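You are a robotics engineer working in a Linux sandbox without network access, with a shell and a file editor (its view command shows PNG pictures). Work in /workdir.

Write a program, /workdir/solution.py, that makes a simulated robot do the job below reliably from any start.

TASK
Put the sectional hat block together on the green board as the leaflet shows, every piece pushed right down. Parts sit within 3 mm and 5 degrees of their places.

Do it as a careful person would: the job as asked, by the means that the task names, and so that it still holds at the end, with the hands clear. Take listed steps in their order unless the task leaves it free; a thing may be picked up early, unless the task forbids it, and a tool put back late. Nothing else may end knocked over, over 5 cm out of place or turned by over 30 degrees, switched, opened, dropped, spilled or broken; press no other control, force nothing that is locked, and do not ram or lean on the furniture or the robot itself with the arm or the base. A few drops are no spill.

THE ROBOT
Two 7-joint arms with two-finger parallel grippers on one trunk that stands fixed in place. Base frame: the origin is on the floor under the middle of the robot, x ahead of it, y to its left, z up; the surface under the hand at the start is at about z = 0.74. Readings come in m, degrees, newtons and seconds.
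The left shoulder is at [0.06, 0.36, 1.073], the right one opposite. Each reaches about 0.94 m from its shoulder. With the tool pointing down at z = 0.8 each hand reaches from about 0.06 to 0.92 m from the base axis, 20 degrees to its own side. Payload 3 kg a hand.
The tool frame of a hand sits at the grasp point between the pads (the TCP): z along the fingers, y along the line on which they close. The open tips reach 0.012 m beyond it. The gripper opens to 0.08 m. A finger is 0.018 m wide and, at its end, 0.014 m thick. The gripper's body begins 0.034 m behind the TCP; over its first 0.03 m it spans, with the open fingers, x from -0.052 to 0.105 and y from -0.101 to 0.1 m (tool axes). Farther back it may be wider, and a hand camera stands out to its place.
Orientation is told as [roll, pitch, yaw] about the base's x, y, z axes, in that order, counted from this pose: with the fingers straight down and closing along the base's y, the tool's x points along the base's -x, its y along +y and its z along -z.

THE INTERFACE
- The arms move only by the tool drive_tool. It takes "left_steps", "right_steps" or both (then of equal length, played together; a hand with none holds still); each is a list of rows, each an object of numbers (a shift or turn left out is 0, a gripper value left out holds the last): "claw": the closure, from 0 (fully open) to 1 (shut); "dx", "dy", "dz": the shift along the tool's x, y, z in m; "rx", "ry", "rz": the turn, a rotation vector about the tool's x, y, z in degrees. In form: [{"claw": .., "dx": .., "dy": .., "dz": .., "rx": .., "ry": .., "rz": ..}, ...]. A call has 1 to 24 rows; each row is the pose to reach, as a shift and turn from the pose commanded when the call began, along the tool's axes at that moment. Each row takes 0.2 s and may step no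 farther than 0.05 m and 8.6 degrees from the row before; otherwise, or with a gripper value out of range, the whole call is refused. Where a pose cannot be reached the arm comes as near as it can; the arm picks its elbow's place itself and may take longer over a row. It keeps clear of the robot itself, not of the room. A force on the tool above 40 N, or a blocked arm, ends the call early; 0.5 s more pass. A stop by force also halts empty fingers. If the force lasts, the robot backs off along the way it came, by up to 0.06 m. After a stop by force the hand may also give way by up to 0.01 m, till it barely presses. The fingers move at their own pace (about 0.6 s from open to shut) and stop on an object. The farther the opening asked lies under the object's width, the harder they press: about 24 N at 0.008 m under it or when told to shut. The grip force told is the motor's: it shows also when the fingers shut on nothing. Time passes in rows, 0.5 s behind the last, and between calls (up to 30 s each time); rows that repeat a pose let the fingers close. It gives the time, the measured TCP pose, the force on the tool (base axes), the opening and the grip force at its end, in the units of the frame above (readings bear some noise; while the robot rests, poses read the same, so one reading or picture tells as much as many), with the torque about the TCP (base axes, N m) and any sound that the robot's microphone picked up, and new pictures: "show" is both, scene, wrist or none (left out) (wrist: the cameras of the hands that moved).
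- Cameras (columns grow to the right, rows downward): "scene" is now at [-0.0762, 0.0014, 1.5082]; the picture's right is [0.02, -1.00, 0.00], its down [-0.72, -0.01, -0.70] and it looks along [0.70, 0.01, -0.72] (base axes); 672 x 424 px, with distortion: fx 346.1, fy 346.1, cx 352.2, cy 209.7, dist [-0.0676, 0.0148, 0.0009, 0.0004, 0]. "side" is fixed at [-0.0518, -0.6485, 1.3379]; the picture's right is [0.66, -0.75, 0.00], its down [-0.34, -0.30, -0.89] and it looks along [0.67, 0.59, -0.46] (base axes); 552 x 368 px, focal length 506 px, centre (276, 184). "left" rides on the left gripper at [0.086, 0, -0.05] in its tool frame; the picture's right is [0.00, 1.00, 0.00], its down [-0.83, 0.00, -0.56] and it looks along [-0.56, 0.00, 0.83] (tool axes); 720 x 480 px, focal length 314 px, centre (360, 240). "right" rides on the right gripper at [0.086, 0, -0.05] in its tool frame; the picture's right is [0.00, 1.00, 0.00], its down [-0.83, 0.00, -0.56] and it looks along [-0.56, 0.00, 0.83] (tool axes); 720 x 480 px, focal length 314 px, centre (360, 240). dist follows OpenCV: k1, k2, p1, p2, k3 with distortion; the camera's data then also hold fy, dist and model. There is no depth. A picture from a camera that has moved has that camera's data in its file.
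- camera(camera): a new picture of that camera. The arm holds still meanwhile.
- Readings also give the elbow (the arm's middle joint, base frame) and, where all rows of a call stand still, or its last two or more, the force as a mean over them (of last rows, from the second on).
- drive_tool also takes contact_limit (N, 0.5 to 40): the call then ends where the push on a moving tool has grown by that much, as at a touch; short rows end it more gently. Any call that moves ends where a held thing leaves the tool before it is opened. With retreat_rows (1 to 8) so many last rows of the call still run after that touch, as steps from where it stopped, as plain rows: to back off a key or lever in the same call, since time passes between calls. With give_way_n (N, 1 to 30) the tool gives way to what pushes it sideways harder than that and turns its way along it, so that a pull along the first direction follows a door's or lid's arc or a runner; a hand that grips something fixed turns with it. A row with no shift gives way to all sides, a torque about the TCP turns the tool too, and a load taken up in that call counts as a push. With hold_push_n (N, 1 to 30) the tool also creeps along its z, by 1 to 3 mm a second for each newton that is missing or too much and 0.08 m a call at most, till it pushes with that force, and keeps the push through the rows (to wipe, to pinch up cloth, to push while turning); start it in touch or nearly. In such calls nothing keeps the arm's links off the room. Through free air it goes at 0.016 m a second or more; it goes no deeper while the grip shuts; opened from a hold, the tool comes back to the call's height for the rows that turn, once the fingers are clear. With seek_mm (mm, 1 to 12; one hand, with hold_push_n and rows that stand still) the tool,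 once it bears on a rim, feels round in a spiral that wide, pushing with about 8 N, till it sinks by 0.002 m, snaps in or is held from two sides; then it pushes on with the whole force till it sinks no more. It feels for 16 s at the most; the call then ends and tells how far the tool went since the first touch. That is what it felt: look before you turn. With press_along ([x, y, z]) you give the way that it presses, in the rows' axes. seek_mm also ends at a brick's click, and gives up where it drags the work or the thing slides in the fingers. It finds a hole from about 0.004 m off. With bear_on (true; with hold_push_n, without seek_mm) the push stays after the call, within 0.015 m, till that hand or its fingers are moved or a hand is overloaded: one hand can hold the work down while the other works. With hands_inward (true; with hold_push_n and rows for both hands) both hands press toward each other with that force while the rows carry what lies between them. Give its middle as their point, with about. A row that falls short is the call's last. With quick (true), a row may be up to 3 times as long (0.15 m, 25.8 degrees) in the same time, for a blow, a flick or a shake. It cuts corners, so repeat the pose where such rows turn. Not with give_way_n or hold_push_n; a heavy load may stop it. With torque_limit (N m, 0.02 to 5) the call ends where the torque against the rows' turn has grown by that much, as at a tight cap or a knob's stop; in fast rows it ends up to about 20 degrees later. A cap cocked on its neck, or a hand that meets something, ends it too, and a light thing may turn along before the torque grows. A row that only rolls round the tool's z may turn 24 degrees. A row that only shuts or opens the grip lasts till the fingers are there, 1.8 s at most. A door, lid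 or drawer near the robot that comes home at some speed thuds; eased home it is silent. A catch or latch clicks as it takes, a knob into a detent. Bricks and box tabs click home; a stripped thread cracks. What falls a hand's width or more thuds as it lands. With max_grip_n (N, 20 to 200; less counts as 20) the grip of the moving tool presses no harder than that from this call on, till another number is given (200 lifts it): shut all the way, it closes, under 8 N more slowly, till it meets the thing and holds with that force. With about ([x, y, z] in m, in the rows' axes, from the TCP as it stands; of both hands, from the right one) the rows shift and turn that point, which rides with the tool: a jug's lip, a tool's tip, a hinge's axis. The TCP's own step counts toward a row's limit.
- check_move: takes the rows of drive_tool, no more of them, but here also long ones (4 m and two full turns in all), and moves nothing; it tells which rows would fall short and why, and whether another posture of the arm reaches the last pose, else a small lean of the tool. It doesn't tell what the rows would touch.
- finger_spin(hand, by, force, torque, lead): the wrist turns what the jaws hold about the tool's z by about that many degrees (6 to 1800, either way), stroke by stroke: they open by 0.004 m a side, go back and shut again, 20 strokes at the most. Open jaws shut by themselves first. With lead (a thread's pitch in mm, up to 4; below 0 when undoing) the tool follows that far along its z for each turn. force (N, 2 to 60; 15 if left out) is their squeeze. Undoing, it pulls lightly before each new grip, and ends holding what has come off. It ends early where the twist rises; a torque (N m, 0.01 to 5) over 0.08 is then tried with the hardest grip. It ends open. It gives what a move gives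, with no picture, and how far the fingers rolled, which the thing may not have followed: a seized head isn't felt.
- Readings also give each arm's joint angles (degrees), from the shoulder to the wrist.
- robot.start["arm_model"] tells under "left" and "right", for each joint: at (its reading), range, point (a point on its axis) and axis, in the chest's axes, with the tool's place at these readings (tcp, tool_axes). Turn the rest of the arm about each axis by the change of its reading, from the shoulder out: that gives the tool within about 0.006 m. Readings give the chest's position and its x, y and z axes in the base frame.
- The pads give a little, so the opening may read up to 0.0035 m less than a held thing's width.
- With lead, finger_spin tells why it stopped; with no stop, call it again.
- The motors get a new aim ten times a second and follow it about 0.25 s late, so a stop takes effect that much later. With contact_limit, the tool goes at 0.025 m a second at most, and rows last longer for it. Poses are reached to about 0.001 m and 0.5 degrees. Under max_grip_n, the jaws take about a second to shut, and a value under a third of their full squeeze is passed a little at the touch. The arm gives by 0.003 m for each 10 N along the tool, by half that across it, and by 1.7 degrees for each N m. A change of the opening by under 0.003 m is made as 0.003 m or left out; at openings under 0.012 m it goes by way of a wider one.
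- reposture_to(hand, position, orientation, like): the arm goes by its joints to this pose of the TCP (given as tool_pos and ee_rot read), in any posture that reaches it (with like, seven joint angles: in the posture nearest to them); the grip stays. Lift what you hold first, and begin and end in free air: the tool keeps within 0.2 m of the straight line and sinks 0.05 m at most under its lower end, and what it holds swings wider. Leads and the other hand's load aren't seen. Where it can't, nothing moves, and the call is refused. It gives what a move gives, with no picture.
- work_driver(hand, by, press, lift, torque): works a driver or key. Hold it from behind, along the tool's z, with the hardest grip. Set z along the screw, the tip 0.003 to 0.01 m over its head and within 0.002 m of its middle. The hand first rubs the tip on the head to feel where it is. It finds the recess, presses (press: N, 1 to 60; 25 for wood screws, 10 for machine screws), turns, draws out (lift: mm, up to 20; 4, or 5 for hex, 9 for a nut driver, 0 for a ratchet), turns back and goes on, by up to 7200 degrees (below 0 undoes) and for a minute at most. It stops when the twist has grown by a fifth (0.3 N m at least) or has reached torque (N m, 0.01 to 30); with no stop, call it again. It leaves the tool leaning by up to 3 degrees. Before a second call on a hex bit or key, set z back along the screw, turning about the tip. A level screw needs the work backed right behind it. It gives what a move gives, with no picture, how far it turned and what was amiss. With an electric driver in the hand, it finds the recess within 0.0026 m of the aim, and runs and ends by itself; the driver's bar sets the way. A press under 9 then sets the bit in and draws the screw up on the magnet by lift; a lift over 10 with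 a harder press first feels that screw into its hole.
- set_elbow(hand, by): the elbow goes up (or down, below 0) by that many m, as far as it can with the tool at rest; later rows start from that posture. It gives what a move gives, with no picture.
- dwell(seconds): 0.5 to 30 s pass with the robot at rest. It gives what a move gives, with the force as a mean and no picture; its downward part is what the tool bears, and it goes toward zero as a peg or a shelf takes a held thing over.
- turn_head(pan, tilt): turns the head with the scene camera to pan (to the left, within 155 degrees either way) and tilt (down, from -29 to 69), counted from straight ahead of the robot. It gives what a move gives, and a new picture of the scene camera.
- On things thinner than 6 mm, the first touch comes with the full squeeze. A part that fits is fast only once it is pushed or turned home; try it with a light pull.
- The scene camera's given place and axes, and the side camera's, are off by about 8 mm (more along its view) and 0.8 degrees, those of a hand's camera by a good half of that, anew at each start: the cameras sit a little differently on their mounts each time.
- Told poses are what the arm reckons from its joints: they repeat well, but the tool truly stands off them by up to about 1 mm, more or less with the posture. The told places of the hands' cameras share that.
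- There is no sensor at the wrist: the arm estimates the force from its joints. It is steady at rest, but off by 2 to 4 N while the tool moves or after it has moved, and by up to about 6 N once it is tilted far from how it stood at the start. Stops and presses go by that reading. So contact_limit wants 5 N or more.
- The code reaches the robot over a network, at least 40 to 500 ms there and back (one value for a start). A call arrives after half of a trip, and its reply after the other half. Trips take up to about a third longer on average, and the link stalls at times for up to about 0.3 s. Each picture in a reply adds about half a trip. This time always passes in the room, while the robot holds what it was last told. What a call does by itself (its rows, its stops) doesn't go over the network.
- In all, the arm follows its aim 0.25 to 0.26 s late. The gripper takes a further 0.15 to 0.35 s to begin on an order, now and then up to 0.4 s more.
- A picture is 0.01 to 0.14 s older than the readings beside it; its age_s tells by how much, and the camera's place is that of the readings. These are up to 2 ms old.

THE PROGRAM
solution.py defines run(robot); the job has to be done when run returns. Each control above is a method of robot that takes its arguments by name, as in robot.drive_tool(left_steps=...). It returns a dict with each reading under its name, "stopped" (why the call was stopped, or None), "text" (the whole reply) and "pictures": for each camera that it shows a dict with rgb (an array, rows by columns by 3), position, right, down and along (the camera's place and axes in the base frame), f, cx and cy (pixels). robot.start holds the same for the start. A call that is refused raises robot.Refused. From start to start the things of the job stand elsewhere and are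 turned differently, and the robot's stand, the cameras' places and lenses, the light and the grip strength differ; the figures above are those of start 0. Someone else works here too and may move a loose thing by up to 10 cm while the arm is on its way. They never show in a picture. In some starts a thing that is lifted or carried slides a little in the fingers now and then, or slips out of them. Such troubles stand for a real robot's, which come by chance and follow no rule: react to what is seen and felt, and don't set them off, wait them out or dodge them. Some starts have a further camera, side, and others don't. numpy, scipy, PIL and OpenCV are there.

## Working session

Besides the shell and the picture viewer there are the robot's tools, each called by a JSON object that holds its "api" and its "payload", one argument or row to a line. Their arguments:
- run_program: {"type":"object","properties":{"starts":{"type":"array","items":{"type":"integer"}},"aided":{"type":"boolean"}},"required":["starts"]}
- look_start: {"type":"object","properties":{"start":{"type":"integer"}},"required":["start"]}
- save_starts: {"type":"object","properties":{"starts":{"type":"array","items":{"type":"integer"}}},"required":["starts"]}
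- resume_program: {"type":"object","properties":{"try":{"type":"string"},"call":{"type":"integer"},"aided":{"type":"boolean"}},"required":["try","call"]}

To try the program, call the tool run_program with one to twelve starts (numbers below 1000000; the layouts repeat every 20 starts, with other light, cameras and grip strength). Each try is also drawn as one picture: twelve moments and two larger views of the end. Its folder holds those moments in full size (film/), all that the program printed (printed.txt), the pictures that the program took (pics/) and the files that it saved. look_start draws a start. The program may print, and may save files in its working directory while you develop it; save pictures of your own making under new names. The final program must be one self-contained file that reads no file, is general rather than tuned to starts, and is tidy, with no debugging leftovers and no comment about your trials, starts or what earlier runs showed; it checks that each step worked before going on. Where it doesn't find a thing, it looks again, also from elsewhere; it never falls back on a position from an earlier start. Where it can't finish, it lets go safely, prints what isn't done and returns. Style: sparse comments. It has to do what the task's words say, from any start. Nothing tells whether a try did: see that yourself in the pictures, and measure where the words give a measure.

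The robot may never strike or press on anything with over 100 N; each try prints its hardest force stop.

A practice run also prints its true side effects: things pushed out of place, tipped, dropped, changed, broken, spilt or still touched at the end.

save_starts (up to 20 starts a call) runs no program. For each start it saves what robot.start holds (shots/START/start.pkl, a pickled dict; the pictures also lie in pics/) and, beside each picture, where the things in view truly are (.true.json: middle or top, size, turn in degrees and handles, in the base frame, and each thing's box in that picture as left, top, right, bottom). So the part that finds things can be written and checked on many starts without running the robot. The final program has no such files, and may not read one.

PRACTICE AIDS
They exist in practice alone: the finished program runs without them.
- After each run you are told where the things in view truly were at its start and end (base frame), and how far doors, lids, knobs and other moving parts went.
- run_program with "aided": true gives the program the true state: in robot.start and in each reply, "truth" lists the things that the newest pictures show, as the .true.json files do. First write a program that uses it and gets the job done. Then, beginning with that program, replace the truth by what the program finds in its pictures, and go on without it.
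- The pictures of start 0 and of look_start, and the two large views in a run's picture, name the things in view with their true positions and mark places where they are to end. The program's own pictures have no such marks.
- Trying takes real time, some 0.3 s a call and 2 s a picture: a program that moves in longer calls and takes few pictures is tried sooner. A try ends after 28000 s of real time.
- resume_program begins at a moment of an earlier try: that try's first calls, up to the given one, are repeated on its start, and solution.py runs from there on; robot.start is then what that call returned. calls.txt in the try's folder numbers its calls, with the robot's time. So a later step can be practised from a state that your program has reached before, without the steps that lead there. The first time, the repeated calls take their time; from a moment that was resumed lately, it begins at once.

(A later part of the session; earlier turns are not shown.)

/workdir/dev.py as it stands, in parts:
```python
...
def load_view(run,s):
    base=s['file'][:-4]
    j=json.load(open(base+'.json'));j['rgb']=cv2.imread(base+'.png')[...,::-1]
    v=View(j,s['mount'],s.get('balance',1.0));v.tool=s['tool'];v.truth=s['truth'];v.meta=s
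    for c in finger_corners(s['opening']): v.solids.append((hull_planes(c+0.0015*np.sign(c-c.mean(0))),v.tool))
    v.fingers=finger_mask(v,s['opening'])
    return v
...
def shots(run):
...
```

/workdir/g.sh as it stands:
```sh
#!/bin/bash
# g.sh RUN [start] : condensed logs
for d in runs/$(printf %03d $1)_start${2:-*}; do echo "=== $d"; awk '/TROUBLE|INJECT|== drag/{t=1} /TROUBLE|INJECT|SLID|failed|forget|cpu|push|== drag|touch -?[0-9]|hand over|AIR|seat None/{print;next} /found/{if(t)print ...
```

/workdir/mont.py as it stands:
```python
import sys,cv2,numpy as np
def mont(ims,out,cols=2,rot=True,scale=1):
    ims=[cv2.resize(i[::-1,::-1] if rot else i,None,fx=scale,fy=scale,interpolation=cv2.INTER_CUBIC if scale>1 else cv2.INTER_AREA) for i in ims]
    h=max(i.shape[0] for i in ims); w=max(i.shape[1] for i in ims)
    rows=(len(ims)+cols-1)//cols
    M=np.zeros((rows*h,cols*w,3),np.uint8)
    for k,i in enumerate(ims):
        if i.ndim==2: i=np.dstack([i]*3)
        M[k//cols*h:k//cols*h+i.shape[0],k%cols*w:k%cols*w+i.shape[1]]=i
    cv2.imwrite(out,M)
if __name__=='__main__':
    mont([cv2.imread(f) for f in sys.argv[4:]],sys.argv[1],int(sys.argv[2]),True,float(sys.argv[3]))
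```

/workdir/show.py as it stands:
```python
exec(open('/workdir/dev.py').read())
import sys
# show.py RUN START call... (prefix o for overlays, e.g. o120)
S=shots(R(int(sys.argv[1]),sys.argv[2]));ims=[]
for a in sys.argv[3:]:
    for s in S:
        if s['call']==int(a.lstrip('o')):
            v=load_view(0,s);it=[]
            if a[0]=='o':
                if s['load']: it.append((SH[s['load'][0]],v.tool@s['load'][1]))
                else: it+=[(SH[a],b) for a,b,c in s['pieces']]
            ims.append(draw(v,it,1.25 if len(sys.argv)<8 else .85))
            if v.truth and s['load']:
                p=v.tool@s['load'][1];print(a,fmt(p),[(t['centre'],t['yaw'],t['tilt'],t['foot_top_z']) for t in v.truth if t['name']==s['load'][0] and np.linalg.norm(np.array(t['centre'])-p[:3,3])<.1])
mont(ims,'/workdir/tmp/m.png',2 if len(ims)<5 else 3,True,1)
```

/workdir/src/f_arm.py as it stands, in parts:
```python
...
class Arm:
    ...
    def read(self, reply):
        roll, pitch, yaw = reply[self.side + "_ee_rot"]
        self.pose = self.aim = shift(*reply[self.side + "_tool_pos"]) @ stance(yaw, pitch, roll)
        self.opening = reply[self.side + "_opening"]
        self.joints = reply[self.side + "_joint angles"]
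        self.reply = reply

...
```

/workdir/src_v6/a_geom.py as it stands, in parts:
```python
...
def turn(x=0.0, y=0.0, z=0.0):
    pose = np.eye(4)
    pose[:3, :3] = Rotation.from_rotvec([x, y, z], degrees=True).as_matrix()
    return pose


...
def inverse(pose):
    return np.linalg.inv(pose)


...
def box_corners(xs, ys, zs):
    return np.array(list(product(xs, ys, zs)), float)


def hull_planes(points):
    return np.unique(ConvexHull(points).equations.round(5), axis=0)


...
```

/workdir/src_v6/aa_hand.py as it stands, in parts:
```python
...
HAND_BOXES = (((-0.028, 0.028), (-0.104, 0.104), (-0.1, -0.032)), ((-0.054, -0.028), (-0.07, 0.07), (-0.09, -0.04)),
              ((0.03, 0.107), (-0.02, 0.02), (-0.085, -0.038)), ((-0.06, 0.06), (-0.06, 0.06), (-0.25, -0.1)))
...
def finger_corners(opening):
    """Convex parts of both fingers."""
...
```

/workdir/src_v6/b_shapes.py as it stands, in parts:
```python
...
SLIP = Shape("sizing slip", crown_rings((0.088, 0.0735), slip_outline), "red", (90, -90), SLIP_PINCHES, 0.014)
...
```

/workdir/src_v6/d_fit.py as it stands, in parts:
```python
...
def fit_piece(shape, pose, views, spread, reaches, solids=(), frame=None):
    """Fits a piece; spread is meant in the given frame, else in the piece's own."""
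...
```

{"api": "run_program", "payload": {
  "starts": [120,121,122,123,124,125,126,127,128,129]
}}

```text
start 120: the program ran to its end; ended at 710 s after 366 calls; force stops 0; side effects: none; picture: runs/040_start120/film.png
truly, at the start (base frame, m): long brim piece middle [0.616, 0.214, 0.752], turned -3.0 degrees; short brim piece middle [0.69, 0.3, 0.752], turned 90.0 degrees; crown end piece middle [0.602, -0.195, 0.777], turned -95.0 degrees; crown side piece middle [0.723, -0.165, 0.777], turned -88.0 degrees; sizing slip middle [0.64, -0.362, 0.782], turned -90.0 degrees; long brim piece middle [0.69, 0.38, 0.752], turned 0.0 degrees; short brim piece middle [0.713, 0.469, 0.752], turned 95.0 degrees; crown end piece middle [0.628, -0.292, 0.777], turned -81.0 degrees; crown side piece middle [0.769, -0.34, 0.777], turned -111.0 degrees; sizing slip middle [0.64, -0.398, 0.782], turned -90.0 degrees; crown wedge middle [0.656, -0.471, 0.777], turned 7.0 degrees; slip holder middle [0.64, -0.38, 0.751], turned -90.0 degrees; leaflet middle [0.938, 0.209, 0.873], turned -90.0 degrees
truly, at the end (base frame, m): long brim piece middle [0.606, 0.02, 0.77], turned 90.0 degrees; short brim piece middle [0.692, -0.077, 0.77], turned -89.0 degrees; crown end piece middle [0.692, -0.039, 0.795], turned -90.0 degrees; crown side piece middle [0.645, 0.02, 0.795], turned 90.0 degrees; sizing slip middle [0.691, -0.006, 0.795], turned -90.0 degrees; long brim piece middle [0.777, 0.02, 0.77], turned -90.0 degrees; short brim piece middle [0.692, 0.117, 0.77], turned 90.0 degrees; crown end piece middle [0.692, 0.079, 0.795], turned 90.0 degrees; crown side piece middle [0.739, 0.02, 0.795], turned -90.0 degrees; sizing slip middle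 [0.693, 0.046, 0.795], turned 90.0 degrees; crown wedge middle [0.693, 0.02, 0.795], turned 90.0 degrees; yellow felt flower middle [0.605, 0.58, 0.746], turned -67.0 degrees; slip holder middle [0.64, -0.38, 0.751], turned -90.0 degrees; red felt flower middle [0.605, 0.665, 0.746], turned -90.0 degrees; blue felt flower middle [0.69, 0.58, 0.746], turned -21.0 degrees
The hat block is together.

start 121: the program ran to its end; ended at 805 s after 436 calls; force stops 0; side effects: none; picture: runs/040_start121/film.png
truly, at the start (base frame, m): long brim piece middle [0.59, 0.17, 0.752], turned 0.0 degrees; short brim piece middle [0.59, 0.25, 0.752], turned 90.0 degrees; crown end piece middle [0.543, -0.234, 0.777], turned -88.0 degrees; crown side piece middle [0.66, -0.253, 0.777], turned 83.0 degrees; sizing slip middle [0.521, -0.413, 0.782], turned -87.0 degrees; long brim piece middle [0.574, 0.333, 0.752], turned 1.0 degrees; short brim piece middle [0.621, 0.436, 0.752], turned 86.0 degrees; crown end piece middle [0.52, -0.329, 0.777], turned -104.0 degrees; crown side piece middle [0.62, -0.514, 0.777], turned 73.0 degrees; sizing slip middle [0.522, -0.449, 0.782], turned -87.0 degrees; crown wedge middle [0.655, -0.348, 0.777], turned -108.0 degrees; slip holder middle [0.522, -0.43, 0.751], turned -87.0 degrees; leaflet middle [0.826, -0.32, 0.873], turned 90.0 degrees
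truly, at the end (base frame, m): long brim piece middle [0.506, -0.03, 0.77], turned 90.0 degrees; short brim piece middle [0.592, -0.127, 0.77], turned -90.0 degrees; crown end piece middle [0.593, -0.089, 0.795], turned -90.0 degrees; crown side piece middle [0.545, -0.03, 0.795], turned 90.0 degrees; sizing slip middle [0.59, -0.003, 0.795], turned 90.0 degrees; long brim piece middle [0.678, -0.03, 0.77], turned -90.0 degrees; short brim piece middle [0.592, 0.068, 0.77], turned 90.0 degrees; crown end piece middle [0.592, 0.029, 0.795], turned 90.0 degrees; crown side piece middle [0.639, -0.03, 0.795], turned -90.0 degrees; sizing slip middle [0.59, -0.056, 0.795], turned -90.0 degrees; crown wedge middle [0.593, -0.03, 0.795], turned -90.0 degrees; yellow felt flower middle [0.505, 0.53, 0.746], turned -67.0 degrees; slip holder middle [0.522, -0.43, 0.751], turned -87.0 degrees; red felt flower middle [0.505, 0.615, 0.746], turned -90.0 degrees; blue felt flower middle [0.59, 0.53, 0.746], turned -21.0 degrees; pink felt flower middle [0.59, 0.615, 0.746], turned -44.0 degrees
Looking again: the long brim piece slipped out of the fingers.
Looking again: the crown end piece slipped out of the fingers.
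The hat block is together.

start 122: the program ran to its end; ended at 710 s after 398 calls; force stops 0; side effects: none; picture: runs/040_start122/film.png
truly, at the start (base frame, m): long brim piece middle [0.632, 0.058, 0.752], turned 0.0 degrees; short brim piece middle [0.685, 0.138, 0.752], turned 90.0 degrees; crown end piece middle [0.559, -0.337, 0.777], turned -91.0 degrees; crown side piece middle [0.695, -0.323, 0.777], turned -86.0 degrees; sizing slip middle [0.594, -0.535, 0.782], turned -111.0 degrees; long brim piece middle [0.643, 0.232, 0.752], turned 2.0 degrees; short brim piece middle [0.613, 0.324, 0.752], turned 84.0 degrees; crown end piece middle [0.584, -0.433, 0.777], turned -77.0 degrees; crown side piece middle [0.717, -0.595, 0.777], turned -153.0 degrees; sizing slip middle [0.582, -0.569, 0.782], turned -111.0 degrees; crown wedge middle [0.702, -0.425, 0.777], turned -100.0 degrees; slip holder middle [0.588, -0.552, 0.751], turned -111.0 degrees
truly, at the end (base frame, m): long brim piece middle [0.728, -0.13, 0.77], turned -90.0 degrees; short brim piece middle [0.642, -0.227, 0.77], turned -90.0 degrees; crown end piece middle [0.642, -0.189, 0.795], turned -90.0 degrees; crown side piece middle [0.689, -0.131, 0.795], turned -90.0 degrees; sizing slip middle [0.64, -0.104, 0.795], turned 90.0 degrees; long brim piece middle [0.556, -0.13, 0.77], turned 90.0 degrees; short brim piece middle [0.642, -0.033, 0.77], turned 90.0 degrees; crown end piece middle [0.642, -0.071, 0.795], turned 90.0 degrees; crown side piece middle [0.595, -0.131, 0.795], turned 90.0 degrees; sizing slip middle [0.643, -0.157, 0.795], turned -90.0 degrees; crown wedge middle [0.642, -0.131, 0.795], turned 90.0 degrees; red felt flower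 middle [0.555, 0.515, 0.746], turned -90.0 degrees; yellow felt flower middle [0.555, 0.43, 0.746], turned -67.0 degrees; slip holder middle [0.588, -0.552, 0.751], turned -111.0 degrees; pink felt flower middle [0.64, 0.515, 0.746], turned -44.0 degrees; blue felt flower middle [0.64, 0.43, 0.746], turned -21.0 degrees
The hat block is together.

start 123: the program ran to its end; ended at 1266 s after 610 calls; force stops 0; side effects: none; picture: runs/040_start123/film.png
truly, at the start (base frame, m): long brim piece middle [0.69, 0.22, 0.752], turned 0.0 degrees; short brim piece middle [0.69, 0.3, 0.752], turned 90.0 degrees; crown end piece middle [0.6, -0.159, 0.777], turned 129.0 degrees; crown side piece middle [0.75, -0.199, 0.777], turned -85.0 degrees; sizing slip middle [0.52, -0.385, 0.782], turned -67.0 degrees; long brim piece middle [0.69, 0.38, 0.752], turned 0.0 degrees; short brim piece middle [0.674, 0.469, 0.752], turned 94.0 degrees; crown end piece middle [0.62, -0.289, 0.777], turned -80.0 degrees; crown side piece middle [0.754, -0.28, 0.777], turned 30.0 degrees; sizing slip middle [0.534, -0.418, 0.782], turned -67.0 degrees; crown wedge middle [0.766, -0.42, 0.777], turned 93.0 degrees; slip holder middle [0.527, -0.402, 0.751], turned -67.0 degrees; leaflet middle [0.925, 0.207, 0.873], turned -85.0 degrees; yellow felt flower middle [0.605, 0.58, 0.746], turned -67.0 degrees
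truly, at the end (base frame, m): long brim piece middle [0.606, 0.02, 0.77], turned 90.0 degrees; short brim piece middle [0.692, -0.078, 0.77], turned -90.0 degrees; crown end piece middle [0.692, 0.079, 0.795], turned 90.0 degrees; crown side piece middle [0.739, 0.019, 0.795], turned -90.0 degrees; sizing slip middle [0.692, 0.046, 0.795], turned 90.0 degrees; long brim piece middle [0.778, 0.019, 0.77], turned -90.0 degrees; short brim piece middle [0.693, 0.117, 0.77], turned 90.0 degrees; crown end piece middle [0.692, -0.039, 0.795], turned -90.0 degrees; crown side piece middle [0.645, 0.019, 0.795], turned 90.0 degrees; sizing slip middle [0.692, -0.007, 0.795], turned 90.0 degrees; crown wedge middle [0.692, 0.019, 0.795], turned -90.0 degrees; slip holder middle [0.527, -0.401, 0.751], turned -68.0 degrees; yellow felt flower middle [0.605, 0.58, 0.746], turned -67.0 degrees; red felt flower middle [0.605, 0.665, 0.746], turned -90.0 degrees; blue felt flower middle [0.69, 0.58, 0.746], turned -21.0 degrees
truly, parts that move: iron heat dial turns from 0 (shut) to 270 (open) degrees: 0 at the start, 0 to 0 on the way, 0 at the end
Looking again: the long brim piece is no longer in its place.
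Looking again: the crown wedge slipped out of the fingers.
Looking again: the crown wedge slipped out of the fingers.
Looking again: the crown wedge slipped out of the fingers.
Looking again: the sizing slip slipped out of the fingers.
Looking again: the sizing slip slipped out of the fingers.
The hat block is together.

start 124: the program ran to its end; ended at 1449 s after 671 calls; force stops 1, the hardest at 40 N; side effects: none; picture: runs/040_start124/film.png
truly, at the start (base frame, m): long brim piece middle [0.609, 0.163, 0.752], turned 0.0 degrees; short brim piece middle [0.59, 0.25, 0.752], turned 90.0 degrees; crown end piece middle [0.515, -0.246, 0.777], turned -92.0 degrees; crown side piece middle [0.662, -0.228, 0.777], turned -105.0 degrees; sizing slip middle [0.542, -0.437, 0.782], turned -114.0 degrees; long brim piece middle [0.586, 0.342, 0.752], turned 2.0 degrees; short brim piece middle [0.621, 0.431, 0.752], turned 87.0 degrees; crown end piece middle [0.524, -0.329, 0.777], turned -96.0 degrees; crown side piece middle [0.671, -0.445, 0.777], turned -91.0 degrees; sizing slip middle [0.527, -0.47, 0.782], turned -114.0 degrees; crown wedge middle [0.662, -0.365, 0.777], turned 16.0 degrees; slip holder middle [0.534, -0.454, 0.751], turned -114.0 degrees
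truly, at the end (base frame, m): long brim piece middle [0.506, -0.03, 0.77], turned 90.0 degrees; short brim piece middle [0.592, 0.067, 0.77], turned 90.0 degrees; crown end piece middle [0.592, -0.089, 0.795], turned -90.0 degrees; crown side piece middle [0.639, -0.029, 0.795], turned -90.0 degrees; sizing slip middle [0.591, -0.056, 0.795], turned 90.0 degrees; long brim piece middle [0.678, -0.03, 0.77], turned -90.0 degrees; short brim piece middle [0.592, -0.126, 0.77], turned -90.0 degrees; crown end piece middle [0.591, 0.029, 0.795], turned 90.0 degrees; crown side piece middle [0.545, -0.029, 0.795], turned 90.0 degrees; sizing slip middle [0.59, -0.003, 0.795], turned 90.0 degrees; crown wedge middle [0.592, -0.03, 0.795], turned 90.0 degrees; yellow felt flower middle [0.505, 0.53, 0.746], turned -67.0 degrees; slip holder middle [0.534, -0.454, 0.751], turned -114.0 degrees; red felt flower middle [0.505, 0.615, 0.746], turned -90.0 degrees; blue felt flower middle [0.59, 0.53, 0.746], turned -21.0 degrees; pink felt flower middle [0.59, 0.615, 0.746], turned -44.0 degrees
Looking again: the right hand did not get through: stopped in row 15 (right hand): the force on the tool passed its limit at 40 N (the readings are from after the stop); the commanded pose is now the measured one.
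Looking again: the sizing slip slipped out of the fingers.
Looking again: the sizing slip did not go down.
Looking again: the sizing slip slipped out of the fingers.
The hat block is together.

start 125: the program ran to its end; ended at 843 s after 413 calls; force stops 0; side effects: none; picture: runs/040_start125/film.png
truly, at the start (base frame, m): long brim piece middle [0.612, 0.115, 0.752], turned 0.0 degrees; short brim piece middle [0.59, 0.2, 0.752], turned 90.0 degrees; crown end piece middle [0.523, -0.281, 0.777], turned -105.0 degrees; crown side piece middle [0.681, -0.281, 0.777], turned -89.0 degrees; sizing slip middle [0.528, -0.509, 0.782], turned -104.0 degrees; long brim piece middle [0.59, 0.28, 0.752], turned 0.0 degrees; short brim piece middle [0.518, 0.371, 0.752], turned 90.0 degrees; crown end piece middle [0.54, -0.395, 0.777], turned -87.0 degrees; crown side piece middle [0.677, -0.476, 0.777], turned -76.0 degrees; sizing slip middle [0.52, -0.544, 0.782], turned -104.0 degrees; crown wedge middle [0.672, -0.378, 0.777], turned -178.0 degrees; slip holder middle [0.524, -0.526, 0.751], turned -104.0 degrees; leaflet middle [0.831, 0.107, 0.873], turned -89.0 degrees; leaflet middle [0.826, -0.37, 0.873], turned 90.0 degrees
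truly, at the end (base frame, m): long brim piece middle [0.506, -0.08, 0.77], turned 90.0 degrees; short brim piece middle [0.592, -0.178, 0.77], turned -90.0 degrees; crown end piece middle [0.592, -0.139, 0.795], turned -90.0 degrees; crown side piece middle [0.545, -0.08, 0.795], turned 90.0 degrees; sizing slip middle [0.593, -0.106, 0.795], turned -90.0 degrees; long brim piece middle [0.678, -0.08, 0.77], turned -90.0 degrees; short brim piece middle [0.592, 0.017, 0.77], turned 90.0 degrees; crown end piece middle [0.592, -0.02, 0.795], turned 90.0 degrees; crown side piece middle [0.639, -0.08, 0.795], turned -90.0 degrees; sizing slip middle [0.593, -0.053, 0.795], turned 90.0 degrees; crown wedge middle [0.593, -0.08, 0.795], turned 90.0 degrees; yellow felt flower middle [0.505, 0.48, 0.746], turned -67.0 degrees; slip holder middle [0.524, -0.526, 0.751], turned -104.0 degrees; red felt flower middle [0.505, 0.565, 0.746], turned -90.0 degrees; blue felt flower middle [0.59, 0.48, 0.746], turned -21.0 degrees; pink felt flower middle [0.59, 0.565, 0.746], turned -44.0 degrees
The hat block is together.

start 126: the program ran to its end; ended at 826 s after 375 calls; force stops 0; side effects: none; picture: runs/040_start126/film.png
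truly, at the start (base frame, m): long brim piece middle [0.64, 0.27, 0.752], turned 0.0 degrees; short brim piece middle [0.64, 0.35, 0.752], turned 90.0 degrees; crown end piece middle [0.61, -0.143, 0.777], turned -94.0 degrees; crown side piece middle [0.732, -0.151, 0.777], turned -39.0 degrees; sizing slip middle [0.566, -0.324, 0.782], turned -95.0 degrees; long brim piece middle [0.651, 0.465, 0.752], turned 10.0 degrees; short brim piece middle [0.449, 0.44, 0.752], turned -94.0 degrees; crown end piece middle [0.5, -0.237, 0.777], turned -77.0 degrees; crown side piece middle [0.642, -0.263, 0.777], turned -100.0 degrees; sizing slip middle [0.563, -0.359, 0.782], turned -95.0 degrees; crown wedge middle [0.618, -0.427, 0.777], turned -172.0 degrees; slip holder middle [0.565, -0.342, 0.751], turned -95.0 degrees
truly, at the end (base frame, m): long brim piece middle [0.728, 0.07, 0.77], turned -90.0 degrees; short brim piece middle [0.642, 0.168, 0.77], turned 90.0 degrees; crown end piece middle [0.642, 0.011, 0.795], turned -90.0 degrees; crown side piece middle [0.595, 0.071, 0.795], turned 90.0 degrees; sizing slip middle [0.641, 0.097, 0.795], turned 90.0 degrees; long brim piece middle [0.556, 0.07, 0.77], turned 90.0 degrees; short brim piece middle [0.643, -0.027, 0.77], turned -90.0 degrees; crown end piece middle [0.642, 0.129, 0.795], turned 90.0 degrees; crown side piece middle [0.689, 0.071, 0.795], turned -90.0 degrees; sizing slip middle [0.641, 0.044, 0.795], turned -90.0 degrees; crown wedge middle [0.642, 0.071, 0.795], turned 90.0 degrees; slip holder middle [0.565, -0.342, 0.751], turned -95.0 degrees; yellow felt flower middle [0.555, 0.63, 0.746], turned -67.0 degrees; red felt flower middle [0.555, 0.715, 0.746], turned -90.0 degrees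; blue felt flower middle [0.64, 0.63, 0.746], turned -21.0 degrees
truly, parts that move: iron heat dial turns from 0 (shut) to 270 (open) degrees: 0 at the start, 0 to 0 on the way, 0 at the end
Looking again: the long brim piece is no longer in its place.
The hat block is together.

start 127: the program ran to its end; ended at 659 s after 367 calls; force stops 0; side effects: none; picture: runs/040_start127/film.png
truly, at the start (base frame, m): long brim piece middle [0.678, 0.215, 0.752], turned -2.0 degrees; short brim piece middle [0.69, 0.3, 0.752], turned 90.0 degrees; crown end piece middle [0.554, -0.147, 0.777], turned 64.0 degrees; crown side piece middle [0.736, -0.163, 0.777], turned -96.0 degrees; sizing slip middle [0.591, -0.374, 0.782], turned -61.0 degrees; long brim piece middle [0.69, 0.38, 0.752], turned 0.0 degrees; short brim piece middle [0.646, 0.482, 0.752], turned 105.0 degrees; crown end piece middle [0.66, -0.261, 0.777], turned -92.0 degrees; crown side piece middle [0.746, -0.395, 0.777], turned 11.0 degrees; sizing slip middle [0.608, -0.405, 0.782], turned -61.0 degrees; crown wedge middle [0.783, -0.242, 0.777], turned -90.0 degrees; slip holder middle [0.599, -0.389, 0.751], turned -61.0 degrees; leaflet middle [0.926, -0.27, 0.873], turned 90.0 degrees; leaflet middle [0.933, 0.189, 0.873], turned -86.0 degrees
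truly, at the end (base frame, m): long brim piece middle [0.606, 0.02, 0.77], turned 90.0 degrees; short brim piece middle [0.692, -0.077, 0.77], turned -90.0 degrees; crown end piece middle [0.692, -0.039, 0.795], turned -90.0 degrees; crown side piece middle [0.739, 0.02, 0.795], turned -90.0 degrees; sizing slip middle [0.69, -0.007, 0.795], turned -91.0 degrees; long brim piece middle [0.777, 0.02, 0.77], turned -90.0 degrees; short brim piece middle [0.692, 0.117, 0.77], turned 90.0 degrees; crown end piece middle [0.692, 0.079, 0.795], turned 90.0 degrees; crown side piece middle [0.645, 0.021, 0.795], turned 90.0 degrees; sizing slip middle [0.692, 0.046, 0.795], turned 90.0 degrees; crown wedge middle [0.692, 0.02, 0.795], turned -90.0 degrees; slip holder middle [0.599, -0.389, 0.751], turned -61.0 degrees; yellow felt flower middle [0.605, 0.58, 0.746], turned -67.0 degrees; red felt flower middle [0.605, 0.665, 0.746], turned -90.0 degrees; blue felt flower middle [0.69, 0.58, 0.746], turned -21.0 degrees
The hat block is together.

start 128: the program ran to its end; ended at 751 s after 389 calls; force stops 0; side effects: none; picture: runs/040_start128/film.png
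truly, at the start (base frame, m): long brim piece middle [0.577, 0.219, 0.752], turned 1.0 degrees; short brim piece middle [0.59, 0.3, 0.752], turned 90.0 degrees; crown end piece middle [0.557, -0.186, 0.777], turned 116.0 degrees; crown side piece middle [0.68, -0.204, 0.777], turned -101.0 degrees; sizing slip middle [0.486, -0.388, 0.782], turned -90.0 degrees; long brim piece middle [0.572, 0.394, 0.752], turned 2.0 degrees; short brim piece middle [0.489, 0.489, 0.752], turned 83.0 degrees; crown end piece middle [0.558, -0.289, 0.777], turned -89.0 degrees; crown side piece middle [0.63, -0.39, 0.777], turned -142.0 degrees; sizing slip middle [0.486, -0.424, 0.782], turned -90.0 degrees; crown wedge middle [0.68, -0.3, 0.777], turned -96.0 degrees; slip holder middle [0.486, -0.406, 0.751], turned -90.0 degrees; leaflet middle [0.848, 0.184, 0.873], turned -90.0 degrees; leaflet middle [0.826, -0.27, 0.873], turned 90.0 degrees
truly, at the end (base frame, m): long brim piece middle [0.506, 0.02, 0.77], turned 90.0 degrees; short brim piece middle [0.592, -0.077, 0.77], turned -90.0 degrees; crown end piece middle [0.592, -0.039, 0.795], turned -90.0 degrees; crown side piece middle [0.545, 0.02, 0.795], turned 90.0 degrees; sizing slip middle [0.591, 0.047, 0.795], turned 90.0 degrees; long brim piece middle [0.678, 0.02, 0.77], turned -90.0 degrees; short brim piece middle [0.592, 0.118, 0.77], turned 90.0 degrees; crown end piece middle [0.592, 0.079, 0.795], turned 90.0 degrees; crown side piece middle [0.639, 0.021, 0.795], turned -90.0 degrees; sizing slip middle [0.592, -0.006, 0.795], turned -90.0 degrees; crown wedge middle [0.592, 0.021, 0.795], turned -90.0 degrees; slip holder middle [0.486, -0.406, 0.751], turned -90.0 degrees; yellow felt flower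 middle [0.505, 0.58, 0.746], turned -67.0 degrees; red felt flower middle [0.505, 0.665, 0.746], turned -90.0 degrees; blue felt flower middle [0.59, 0.58, 0.746], turned -21.0 degrees; pink felt flower middle [0.59, 0.665, 0.746], turned -44.0 degrees
The hat block is together.

start 129: the program ran to its end; ended at 1311 s after 518 calls; force stops 4, the hardest at 40 N; side effects: none; picture: runs/040_start129/film.png
truly, at the start (base frame, m): long brim piece middle [0.657, 0.263, 0.752], turned 174.0 degrees; short brim piece middle [0.69, 0.35, 0.752], turned 90.0 degrees; crown end piece middle [0.643, -0.126, 0.777], turned -94.0 degrees; crown side piece middle [0.762, -0.12, 0.777], turned -80.0 degrees; sizing slip middle [0.654, -0.362, 0.782], turned -66.0 degrees; long brim piece middle [0.69, 0.43, 0.752], turned 0.0 degrees; short brim piece middle [0.636, 0.523, 0.752], turned 96.0 degrees; crown end piece middle [0.615, -0.236, 0.777], turned -77.0 degrees; crown side piece middle [0.76, -0.287, 0.777], turned -92.0 degrees; sizing slip middle [0.669, -0.395, 0.782], turned -66.0 degrees; crown wedge middle [0.749, -0.207, 0.777], turned 24.0 degrees; slip holder middle [0.662, -0.378, 0.751], turned -66.0 degrees; leaflet middle [0.939, 0.268, 0.873], turned -86.0 degrees; leaflet middle [0.926, -0.22, 0.873], turned 90.0 degrees
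truly, at the end (base frame, m): long brim piece middle [0.608, 0.07, 0.77], turned 90.0 degrees; short brim piece middle [0.693, -0.027, 0.77], turned -90.0 degrees; crown end piece middle [0.426, 0.095, 0.777], turned -49.0 degrees; crown side piece middle [0.762, -0.12, 0.777], turned -80.0 degrees; sizing slip middle [0.654, -0.362, 0.782], turned -66.0 degrees; long brim piece middle [0.777, 0.07, 0.77], turned -90.0 degrees; short brim piece middle [0.692, 0.166, 0.77], turned 90.0 degrees; crown end piece middle [0.615, -0.236, 0.777], turned -77.0 degrees; crown side piece middle [0.76, -0.287, 0.777], turned -92.0 degrees; sizing slip middle [0.669, -0.395, 0.782], turned -66.0 degrees; crown wedge middle [0.749, -0.207, 0.777], turned 24.0 degrees; yellow felt flower middle [0.605, 0.63, 0.746], turned -67.0 degrees; slip holder middle [0.662, -0.378, 0.751], turned -66.0 degrees; red felt flower middle [0.605, 0.715, 0.746], turned -90.0 degrees
Looking again: the long brim piece is no longer in its place.
Looking again: the crown end piece slipped out of the fingers.
Looking again: no hand can get at the crown end piece.
Looking again: no hand can get at the crown end piece.
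Looking again: no hand can get at the crown end piece.
Looking again: no hand can get at the crown end piece.
Looking again: no hand can get at the crown end piece.
Looking again: no hand can get at the crown end piece.
Looking again: no hand can get at the crown end piece.
Looking again: no hand can get at the crown end piece.
Looking again: no hand can get at the crown end piece.
Looking again: no hand can get at the crown end piece.
Looking again: no hand can get at the crown end piece.
Stopped: no hand can get at the crown end piece.
Not in place: crown end piece, crown end piece, crown side piece, crown side piece, crown wedge, sizing slip, sizing slip.
```

```bash
cd /workdir; for s in 123 124 129; do W=190 ./g.sh 40 $s | grep -v "TROUBLE no hand" | uniq -f3 | head -42; done
```

```text
=== runs/040_start123
[81] TROUBLE the long brim is no longer in its place 
[93]   found long brim (594.7 396.2 739.7) yaw 88.3 tilt -0.0 -0.0 0.73 none
[284] == wedge seat None right cost 9.9 G [0, -8, 57] ax 0 tool [93, -12, -1] skew 0  from (766.4 -421.9 740.0) yaw -177.2 tilt -0.0 -0.0
[299]   held [-0.1, -0.0, -0.1, -0.0, 0.3, -0.0] 0.01 [6.5, -0.5, 20.9, 1.6, 10.8, -0.6] 0.87 SLID
[320] TROUBLE the wedge slipped  
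[332]   found wedge (473.3 19.2 739.8) yaw -149.4 tilt -0.0 0.0 0.78 none
[345] TROUBLE the wedge slipped  
[355]   found wedge (537.1 19.7 757.8) yaw 179.0 tilt -0.0 85.4 0.78 none
[368] TROUBLE the wedge slipped  
[378]   found wedge (427.2 -46.5 762.3) yaw -104.6 tilt 90.0 -0.1 0.83 none
[378] == wedge seat None right cost 15.9 G [0, 0, 57] ax 0 tool [165, -11, -41] skew 0  from (427.2 -46.5 762.3) yaw -104.6 tilt 90.0 -0.1
[417]   held [0.1, -0.0, -0.0, -0.0, 0.2, 0.0] 0.26 [-0.7, 0.0, 5.1, 0.0, 0.2, 0.1] 0.71 SLID
[436]   touch 1.1 F [1.6, 2.5, 2.9] open 0.0 t 855
[443]   touch 1.2 F [1.6, 2.7, 0.5] open 0.0 t 868
[472] TROUBLE the sizing slip slipped  
[485]   found sizing slip (689.9 105.2 833.7) yaw -88.6 tilt 0.5 88.6 0.66 none
[487] == sizing slip seat 90 left cost 50.4 G [-10, 30, 37] ax 2 tool [1, -1, 0] skew 0 AIR (420.0 36.5 826.3) yaw -90.0 tilt -0.0 45.0 from (689.9 105.2 833.7) yaw -88.6 tilt 0.5 88.6
[500] TROUBLE the sizing slip slipped  
[511]   found sizing slip (688.9 287.1 742.6) yaw -88.4 tilt -0.0 90.0 0.74 none
[513] == sizing slip seat -90 left cost 45.5 G [-10, 0, 37] ax 2 tool [2, 0, 0] skew 0 AIR (435.1 39.7 823.1) yaw -85.0 tilt -9.4 45.3 from (688.9 287.1 742.6) yaw -88.4 tilt -0.0 90.0
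[527]   hand over 10.0 gap 7.0 [180.  45.  -0.]
[610] cpu 208.12338096300002 seated 11
=== runs/040_start124
[96]   held [0.0, -0.0, -0.2, -0.1, -1.5, -0.3] 0.56 [0.0, -0.0, -0.3, -0.1, -1.5, -0.2] 0.64 SLID
[183]   held [0.2, -0.2, 0.3, 0.3, -0.0, -0.4] 0.22 [1.4, 0.0, 3.9, -0.1, 0.2, -0.1] 0.77 SLID
[253] TROUBLE the right hand did not get through: stopped in row 15 (right hand): the force on the tool passed its limit at 40 N (the readings are from after the stop); the commanded pose is
[266]   found side (669.1 -444.7 740.1) yaw -1.3 tilt 0.0 0.0 0.85 none
[266] == side seat None right cost 5.2 G [9, 0, 52] ax 1 tool [-1, 0, 0] skew 0  from (669.1 -444.7 740.1) yaw -1.3 tilt 0.0 0.0
[280]   held [0.2, -0.1, 0.1, -0.0, -0.5, -0.2] 0.03 [8.1, -0.0, 19.6, 0.1, 2.4, -0.6] 0.94 SLID
[393] TROUBLE the sizing slip slipped  
[403]   found sizing slip (575.3 -211.7 738.8) yaw 82.2 tilt -0.2 49.3 0.77 none
[405] == drag sizing slip right [-0.097 -0.026  0.   ] 0.5 from (575.3 -211.7 738.8) yaw 82.2 tilt -0.2 49.3
[409]   touch -15.0 F [-0.2, 1.3, 2.3] open 0.0 t 790
[423]   found sizing slip (569.3 -253.4 742.8) yaw 91.3 tilt 0.0 90.0 0.7 none
[425] == drag sizing slip right [-0.052 -0.03   0.   ] 0.1 from (569.3 -253.4 742.8) yaw 91.3 tilt 0.0 90.0
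[428]   touch -0.2 F [-0.2, 0.8, 1.6] open 0.0 t 860
[442]   found sizing slip (555.3 -264.1 742.7) yaw 88.1 tilt 0.0 90.0 0.74 none
[444] == sizing slip seat -90 right cost 46.5 G [-10, 0, 37] ax 2 tool [-2, 0, 0] skew 0 AIR (435.1 -39.7 823.1) yaw 85.0 tilt 9.4 45.3 from (555.3 -264.1 742.7) yaw 88.1 tilt 0.0 90.0
[458]   held [0.0, 0.1, 0.0, -0.0, -0.3, -0.2] 0.72 [-3.0, -0.1, 0.4, 0.0, 0.3, 0.1] 0.82 SLID
[458]   hand over 11.8 gap 3.3 [-180.  -45.   -0.]
[483]   held [-0.0, 0.1, -0.1, 0.1, 0.1, 0.0] 0.43 [2.6, -0.1, 3.6, 0.0, 0.2, -0.0] 0.6 SLID
[516] TROUBLE the sizing slip did not go down 
[520]   held [0.0, 0.0, -0.2, 0.0, 1.1, -0.1] 0.4 [0.2, 0.3, -1.1, 2.3, 2.5, 0.4] 0.8 SLID
[553]   found sizing slip (371.4 -30.4 741.6) yaw -149.8 tilt -0.0 90.0 0.79 none
[556] == sizing slip seat -90 right cost 45.5 G [-10, 0, 37] ax 2 tool [120, 0, 0] skew 0 AIR (435.1 -39.7 823.1) yaw 85.0 tilt 9.4 45.3 from (371.4 -30.4 741.6) yaw -149.8 tilt -0.0 90.0
[572]   held [-0.0, 0.0, 0.1, 0.2, -0.0, -0.0] 0.73 [-3.0, -0.1, 0.5, 0.2, 0.6, 0.3] 0.84 SLID
[572]   hand over 11.8 gap 3.5 [-179.  -45.    0.]
[590] TROUBLE the sizing slip slipped  
[601]   found sizing slip (415.0 142.2 742.5) yaw 163.3 tilt -0.0 90.0 0.81 none
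[605] == sizing slip seat -90 right cost 45.5 G [-10, 0, 37] ax 2 tool [73, 0, 0] skew 0 AIR (435.1 -39.7 823.1) yaw 85.0 tilt 9.4 45.3 from (415.0 142.2 742.5) yaw 163.3 tilt -0.0 90.0
[622]   held [-0.0, -0.1, 0.1, -0.0, -0.3, -0.1] 0.74 [-3.1, -0.3, 0.5, -0.3, 0.3, 0.1] 0.83 SLID
[622]   hand over 11.6 gap 3.7 [-180.  -45.   -0.]
[671] cpu 268.847297755 seated 11
=== runs/040_start129
[55] TROUBLE the long brim is no longer in its place 
[68]   found long brim (614.3 290.9 739.4) yaw -90.5 tilt 0.0 -0.0 0.87 none
[188] TROUBLE the end slipped  
[200]   found end (433.6 -48.6 814.7) yaw 1.8 tilt 170.1 -58.6 0.85 none
[200] == drag end left [0.026 0.097 0.   ] 0.0 from (433.6 -48.6 814.7) yaw 1.8 tilt 170.1 -58.6
[203]   touch 0.5 F [0.1, -1.1, 0.3] open 0.0 t 456
[215]   found end (454.3 13.6 815.1) yaw 128.1 tilt 23.8 -178.4 0.87 none
[215] == drag end left [0.   0.06 0.  ] 0.0 from (454.3 13.6 815.1) yaw 128.1 tilt 23.8 -178.4
[218]   touch 0.4 F [0.3, -1.7, 0.1] open 0.0 t 500
[230]   found end (455.7 44.3 815.1) yaw -151.7 tilt -96.3 -152.0 0.86 none
[230] == drag end left [0.   0.03 0.  ] 0.0 from (455.7 44.3 815.1) yaw -151.7 tilt -96.3 -152.0
[233]   touch 0.3 F [0.6, -1.4, 0.5] open 0.0 t 541
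[245]   found end (455.9 69.4 815.0) yaw 12.3 tilt -164.7 72.5 0.91 none
[245] == drag end left [ 0.021 -0.021  0.   ] 0.0 from (455.9 69.4 815.0) yaw 12.3 tilt -164.7 72.5
[248]   touch 0.5 F [0.7, -1.7, 1.0] open 0.0 t 582
[261]   found end (452.4 72.8 814.9) yaw 149.0 tilt -7.8 -179.8 0.84 none
[261] == drag end left [ 0.008 -0.029  0.   ] 0.0 from (452.4 72.8 814.9) yaw 149.0 tilt -7.8 -179.8
[264]   touch 0.6 F [-0.6, -1.6, -0.1] open 9.3 t 625
[276]   found end (453.1 71.5 814.9) yaw 127.1 tilt 27.1 -177.9 0.84 none
[276] == drag end left [0.008 0.029 0.   ] 0.0 from (453.1 71.5 814.9) yaw 127.1 tilt 27.1 -177.9
[279]   touch 0.6 F [-0.3, -1.6, 1.3] open 0.0 t 665
[291]   found end (459.4 93.8 814.9) yaw -59.2 tilt -176.2 -36.8 0.89 none
[291] == drag end left [0.029 0.008 0.   ] 0.0 from (459.4 93.8 814.9) yaw -59.2 tilt -176.2 -36.8
[294]   touch 0.5 F [0.8, -1.6, 0.0] open 0.0 t 706
[306]   found end (459.9 93.2 814.9) yaw -78.2 tilt -168.0 -64.6 0.83 none
[306] == drag end left [-0.026 -0.015  0.   ] 0.0 from (459.9 93.2 814.9) yaw -78.2 tilt -168.0 -64.6
[309]   touch 0.6 F [0.0, -2.2, 0.7] open 0.0 t 745
[321]   found end (438.8 79.8 814.9) yaw -70.3 tilt -172.3 -51.9 0.88 none
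[321] == drag end left [ 0.03  -0.052  0.   ] 0.0 from (438.8 79.8 814.9) yaw -70.3 tilt -172.3 -51.9
[324]   touch 0.5 F [-0.4, -0.4, 0.9] open 0.0 t 786
[337]   found end (435.0 84.5 814.4) yaw 136.8 tilt -8.8 -179.8 0.82 none
[337] == drag end left [ 0.016 -0.058  0.   ] 0.0 from (435.0 84.5 814.4) yaw 136.8 tilt -8.8 -179.8
[340]   touch 1.0 F [0.9, -1.5, 0.8] open 0.0 t 829
[352]   found end (435.2 83.5 814.5) yaw 143.2 tilt -18.7 -179.0 0.83 none
[352] == drag end left [0.008 0.029 0.   ] 0.0 from (435.2 83.5 814.5) yaw 143.2 tilt -18.7 -179.0
[355]   touch 0.9 F [1.1, -0.7, 0.9] open 0.0 t 869
[367]   found end (442.3 106.2 814.8) yaw -22.4 tilt -175.2 41.1 0.86 none
[367] == drag end left [-0.026 -0.015  0.   ] 0.0 from (442.3 106.2 814.8) yaw -22.4 tilt -175.2 41.1
[370]   touch 0.3 F [0.5, -1.5, 0.6] open 0.0 t 910
[383]   found end (426.5 95.5 814.9) yaw -93.3 tilt -166.6 -68.0 0.88 none
[393]   found end (426.6 95.4 814.9) yaw -113.0 tilt -152.5 -95.6 0.83 none
```

```bash
cd /workdir && python show.py 40 123 $(python - <<'E'
import pickle
S=pickle.load(open('/workdir/runs/040_start123/shots.pkl','rb'))
L=[s for s in S if s['call']>513 and s['tag'] in('pick','take','refit_load','hand_over')]
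import sys
print([(s['call'],s['tag'],s['side']) for s in L],file=sys.stderr)
print(' '.join('o%d'%s['call'] for s in [L[1],L[3],L[6],L[7]]))
E
)
```

```text
[(516, 'pick', 'left'), (518, 'pick', 'left'), (523, 'take', 'left'), (527, 'refit_load', 'left'), (532, 'hand_over', 'right'), (537, 'take', 'right'), (541, 'refit_load', 'right'), (550, 'refit_load', 'right'), (572, 'pick', 'right'), (574, 'pick', 'right'), (579, 'take', 'right'), (587, 'refit_load', 'right')]
```

View /workdir/tmp/m.png

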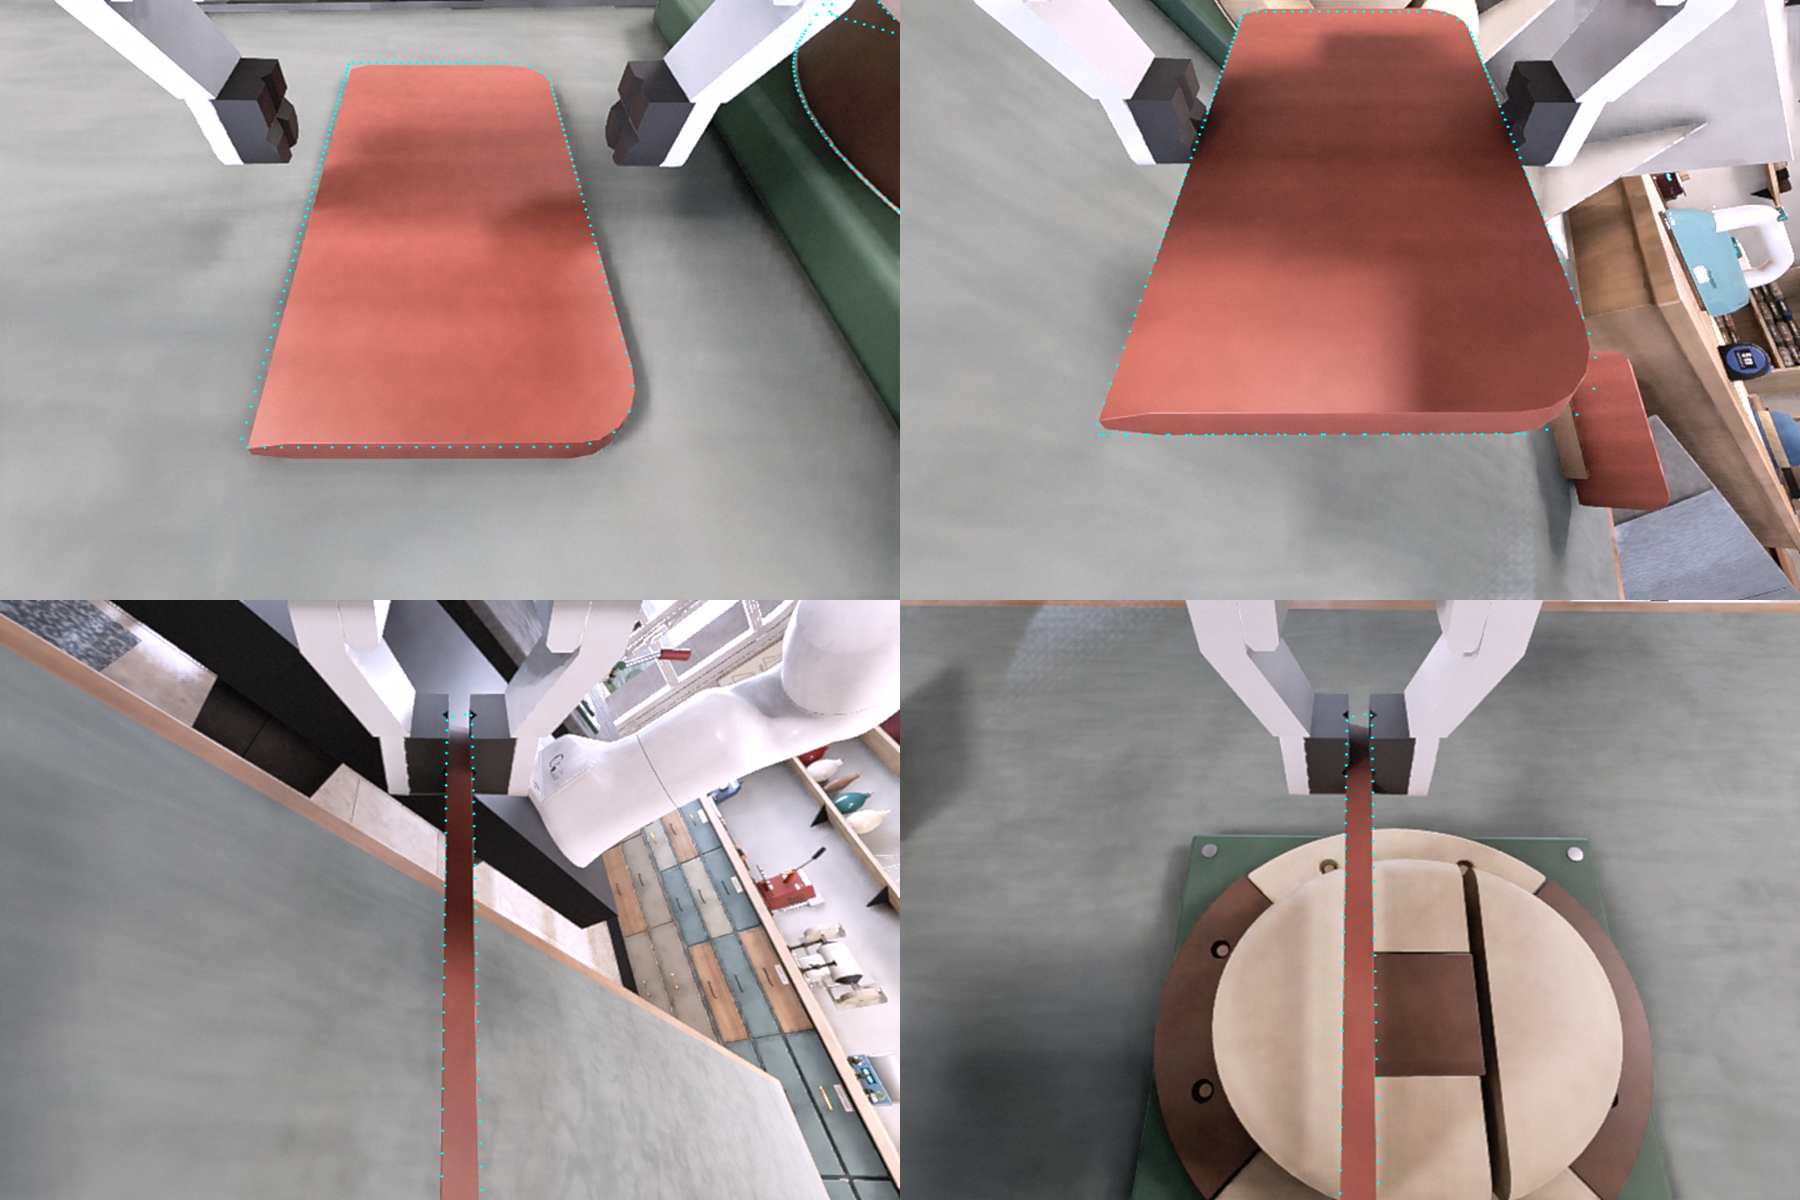

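```bash
cd /workdir && cat > t54.py <<'E'
exec(open('dev.py').read())
import sys
def pairs(d):
    S=shots(d)
    for i,s in enumerate(S):
        if s['tag']=='side_views' and i+1<len(S) and S[i+1]['load']:
            yield s,S[i+1]
def both(sv,s):
    o=load_view(0,sv);v=load_view(0,s);held=s['load'][1]
    o.pose=s['board']@inverse(sv['board'])@o.pose
    parts=[box_corners(*b) for b in HAND_BOXES]+finger_corners(s['opening'])
    o.solids+=[(hull_planes(c),v.tool) for c in parts]
    return v,o,held
if __name__=='__main__':
  for d in sorted(glob.glob('runs/032_start11[0-57]')+glob.glob('runs/039_*')+glob.glob('runs/040_*')):
    out=[]
    for sv,s in pairs(d):
        v,o,held=both(sv,s);r=[]
        for flip in (0,180):
            p=v.tool@held@turn(z=flip)
            p,_=fit_piece(SLIP,p,[v,o],(0.004,0.0005,0.004,1,4,1),(0.005,0.003,0.002,0.001),(),v.tool)
            p2,s2=fit_piece(SLIP,p,[o],(0.002,0.0005,0.002,1,1,1),(0.003,0.002,0.001),(),v.tool)
            r.append(s2)
        out.append('%d:%.2f/%.2f'%(s['call'],*r))
    print(d[5:],' '.join(out))
E
python t54.py
```

```text
032_start110 342:0.65/0.77 350:0.84/0.79 355:0.66/0.77 363:0.74/0.83 368:0.65/0.71 376:0.69/0.80 381:0.62/0.65
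032_start111 341:0.78/0.53 346:0.84/0.66 418:0.91/0.80 426:0.95/0.92 431:0.94/0.90 439:0.93/0.89 444:0.91/0.88 476:0.86/0.79
032_start112 
032_start113 322:0.65/0.72 330:0.67/0.72 361:0.85/0.75
032_start114 300:0.77/0.48 331:0.81/0.65
032_start115 411:0.91/0.89 416:0.90/0.88 447:0.89/0.82
032_start117 308:0.77/0.51 338:0.79/0.70 346:0.73/0.81 351:0.71/0.76 359:0.79/0.82 364:0.71/0.66 372:0.73/0.81 377:0.70/0.68 478:0.93/0.92
039_start110 340:0.75/0.51 379:0.79/0.75
039_start112 344:0.66/0.65 379:0.76/0.70
039_start113 321:0.60/0.68 356:0.83/0.78
039_start114 334:0.82/0.63 367:0.70/0.55
039_start116 363:0.76/0.67 395:0.89/0.78
039_start117 338:0.72/0.75 371:0.83/0.77
040_start120 309:0.81/0.66 344:0.91/0.85
040_start121 382:0.90/0.74 415:0.79/0.49
040_start122 342:0.71/0.49 376:0.76/0.76
040_start123 469:0.90/0.72 550:0.90/0.91 587:0.86/0.63
040_start124 363:0.70/0.64 483:0.60/0.64 488:0.38/0.36 496:0.40/0.36 504:0.38/0.36 512:0.39/0.36 648:0.62/0.64
040_start125 358:0.80/0.58 392:0.82/0.67
040_start126 318:0.81/0.79 353:0.83/0.74
040_start127 309:0.79/0.69 344:0.91/0.85
040_start128 332:0.77/0.84 367:0.84/0.51
040_start129 
```

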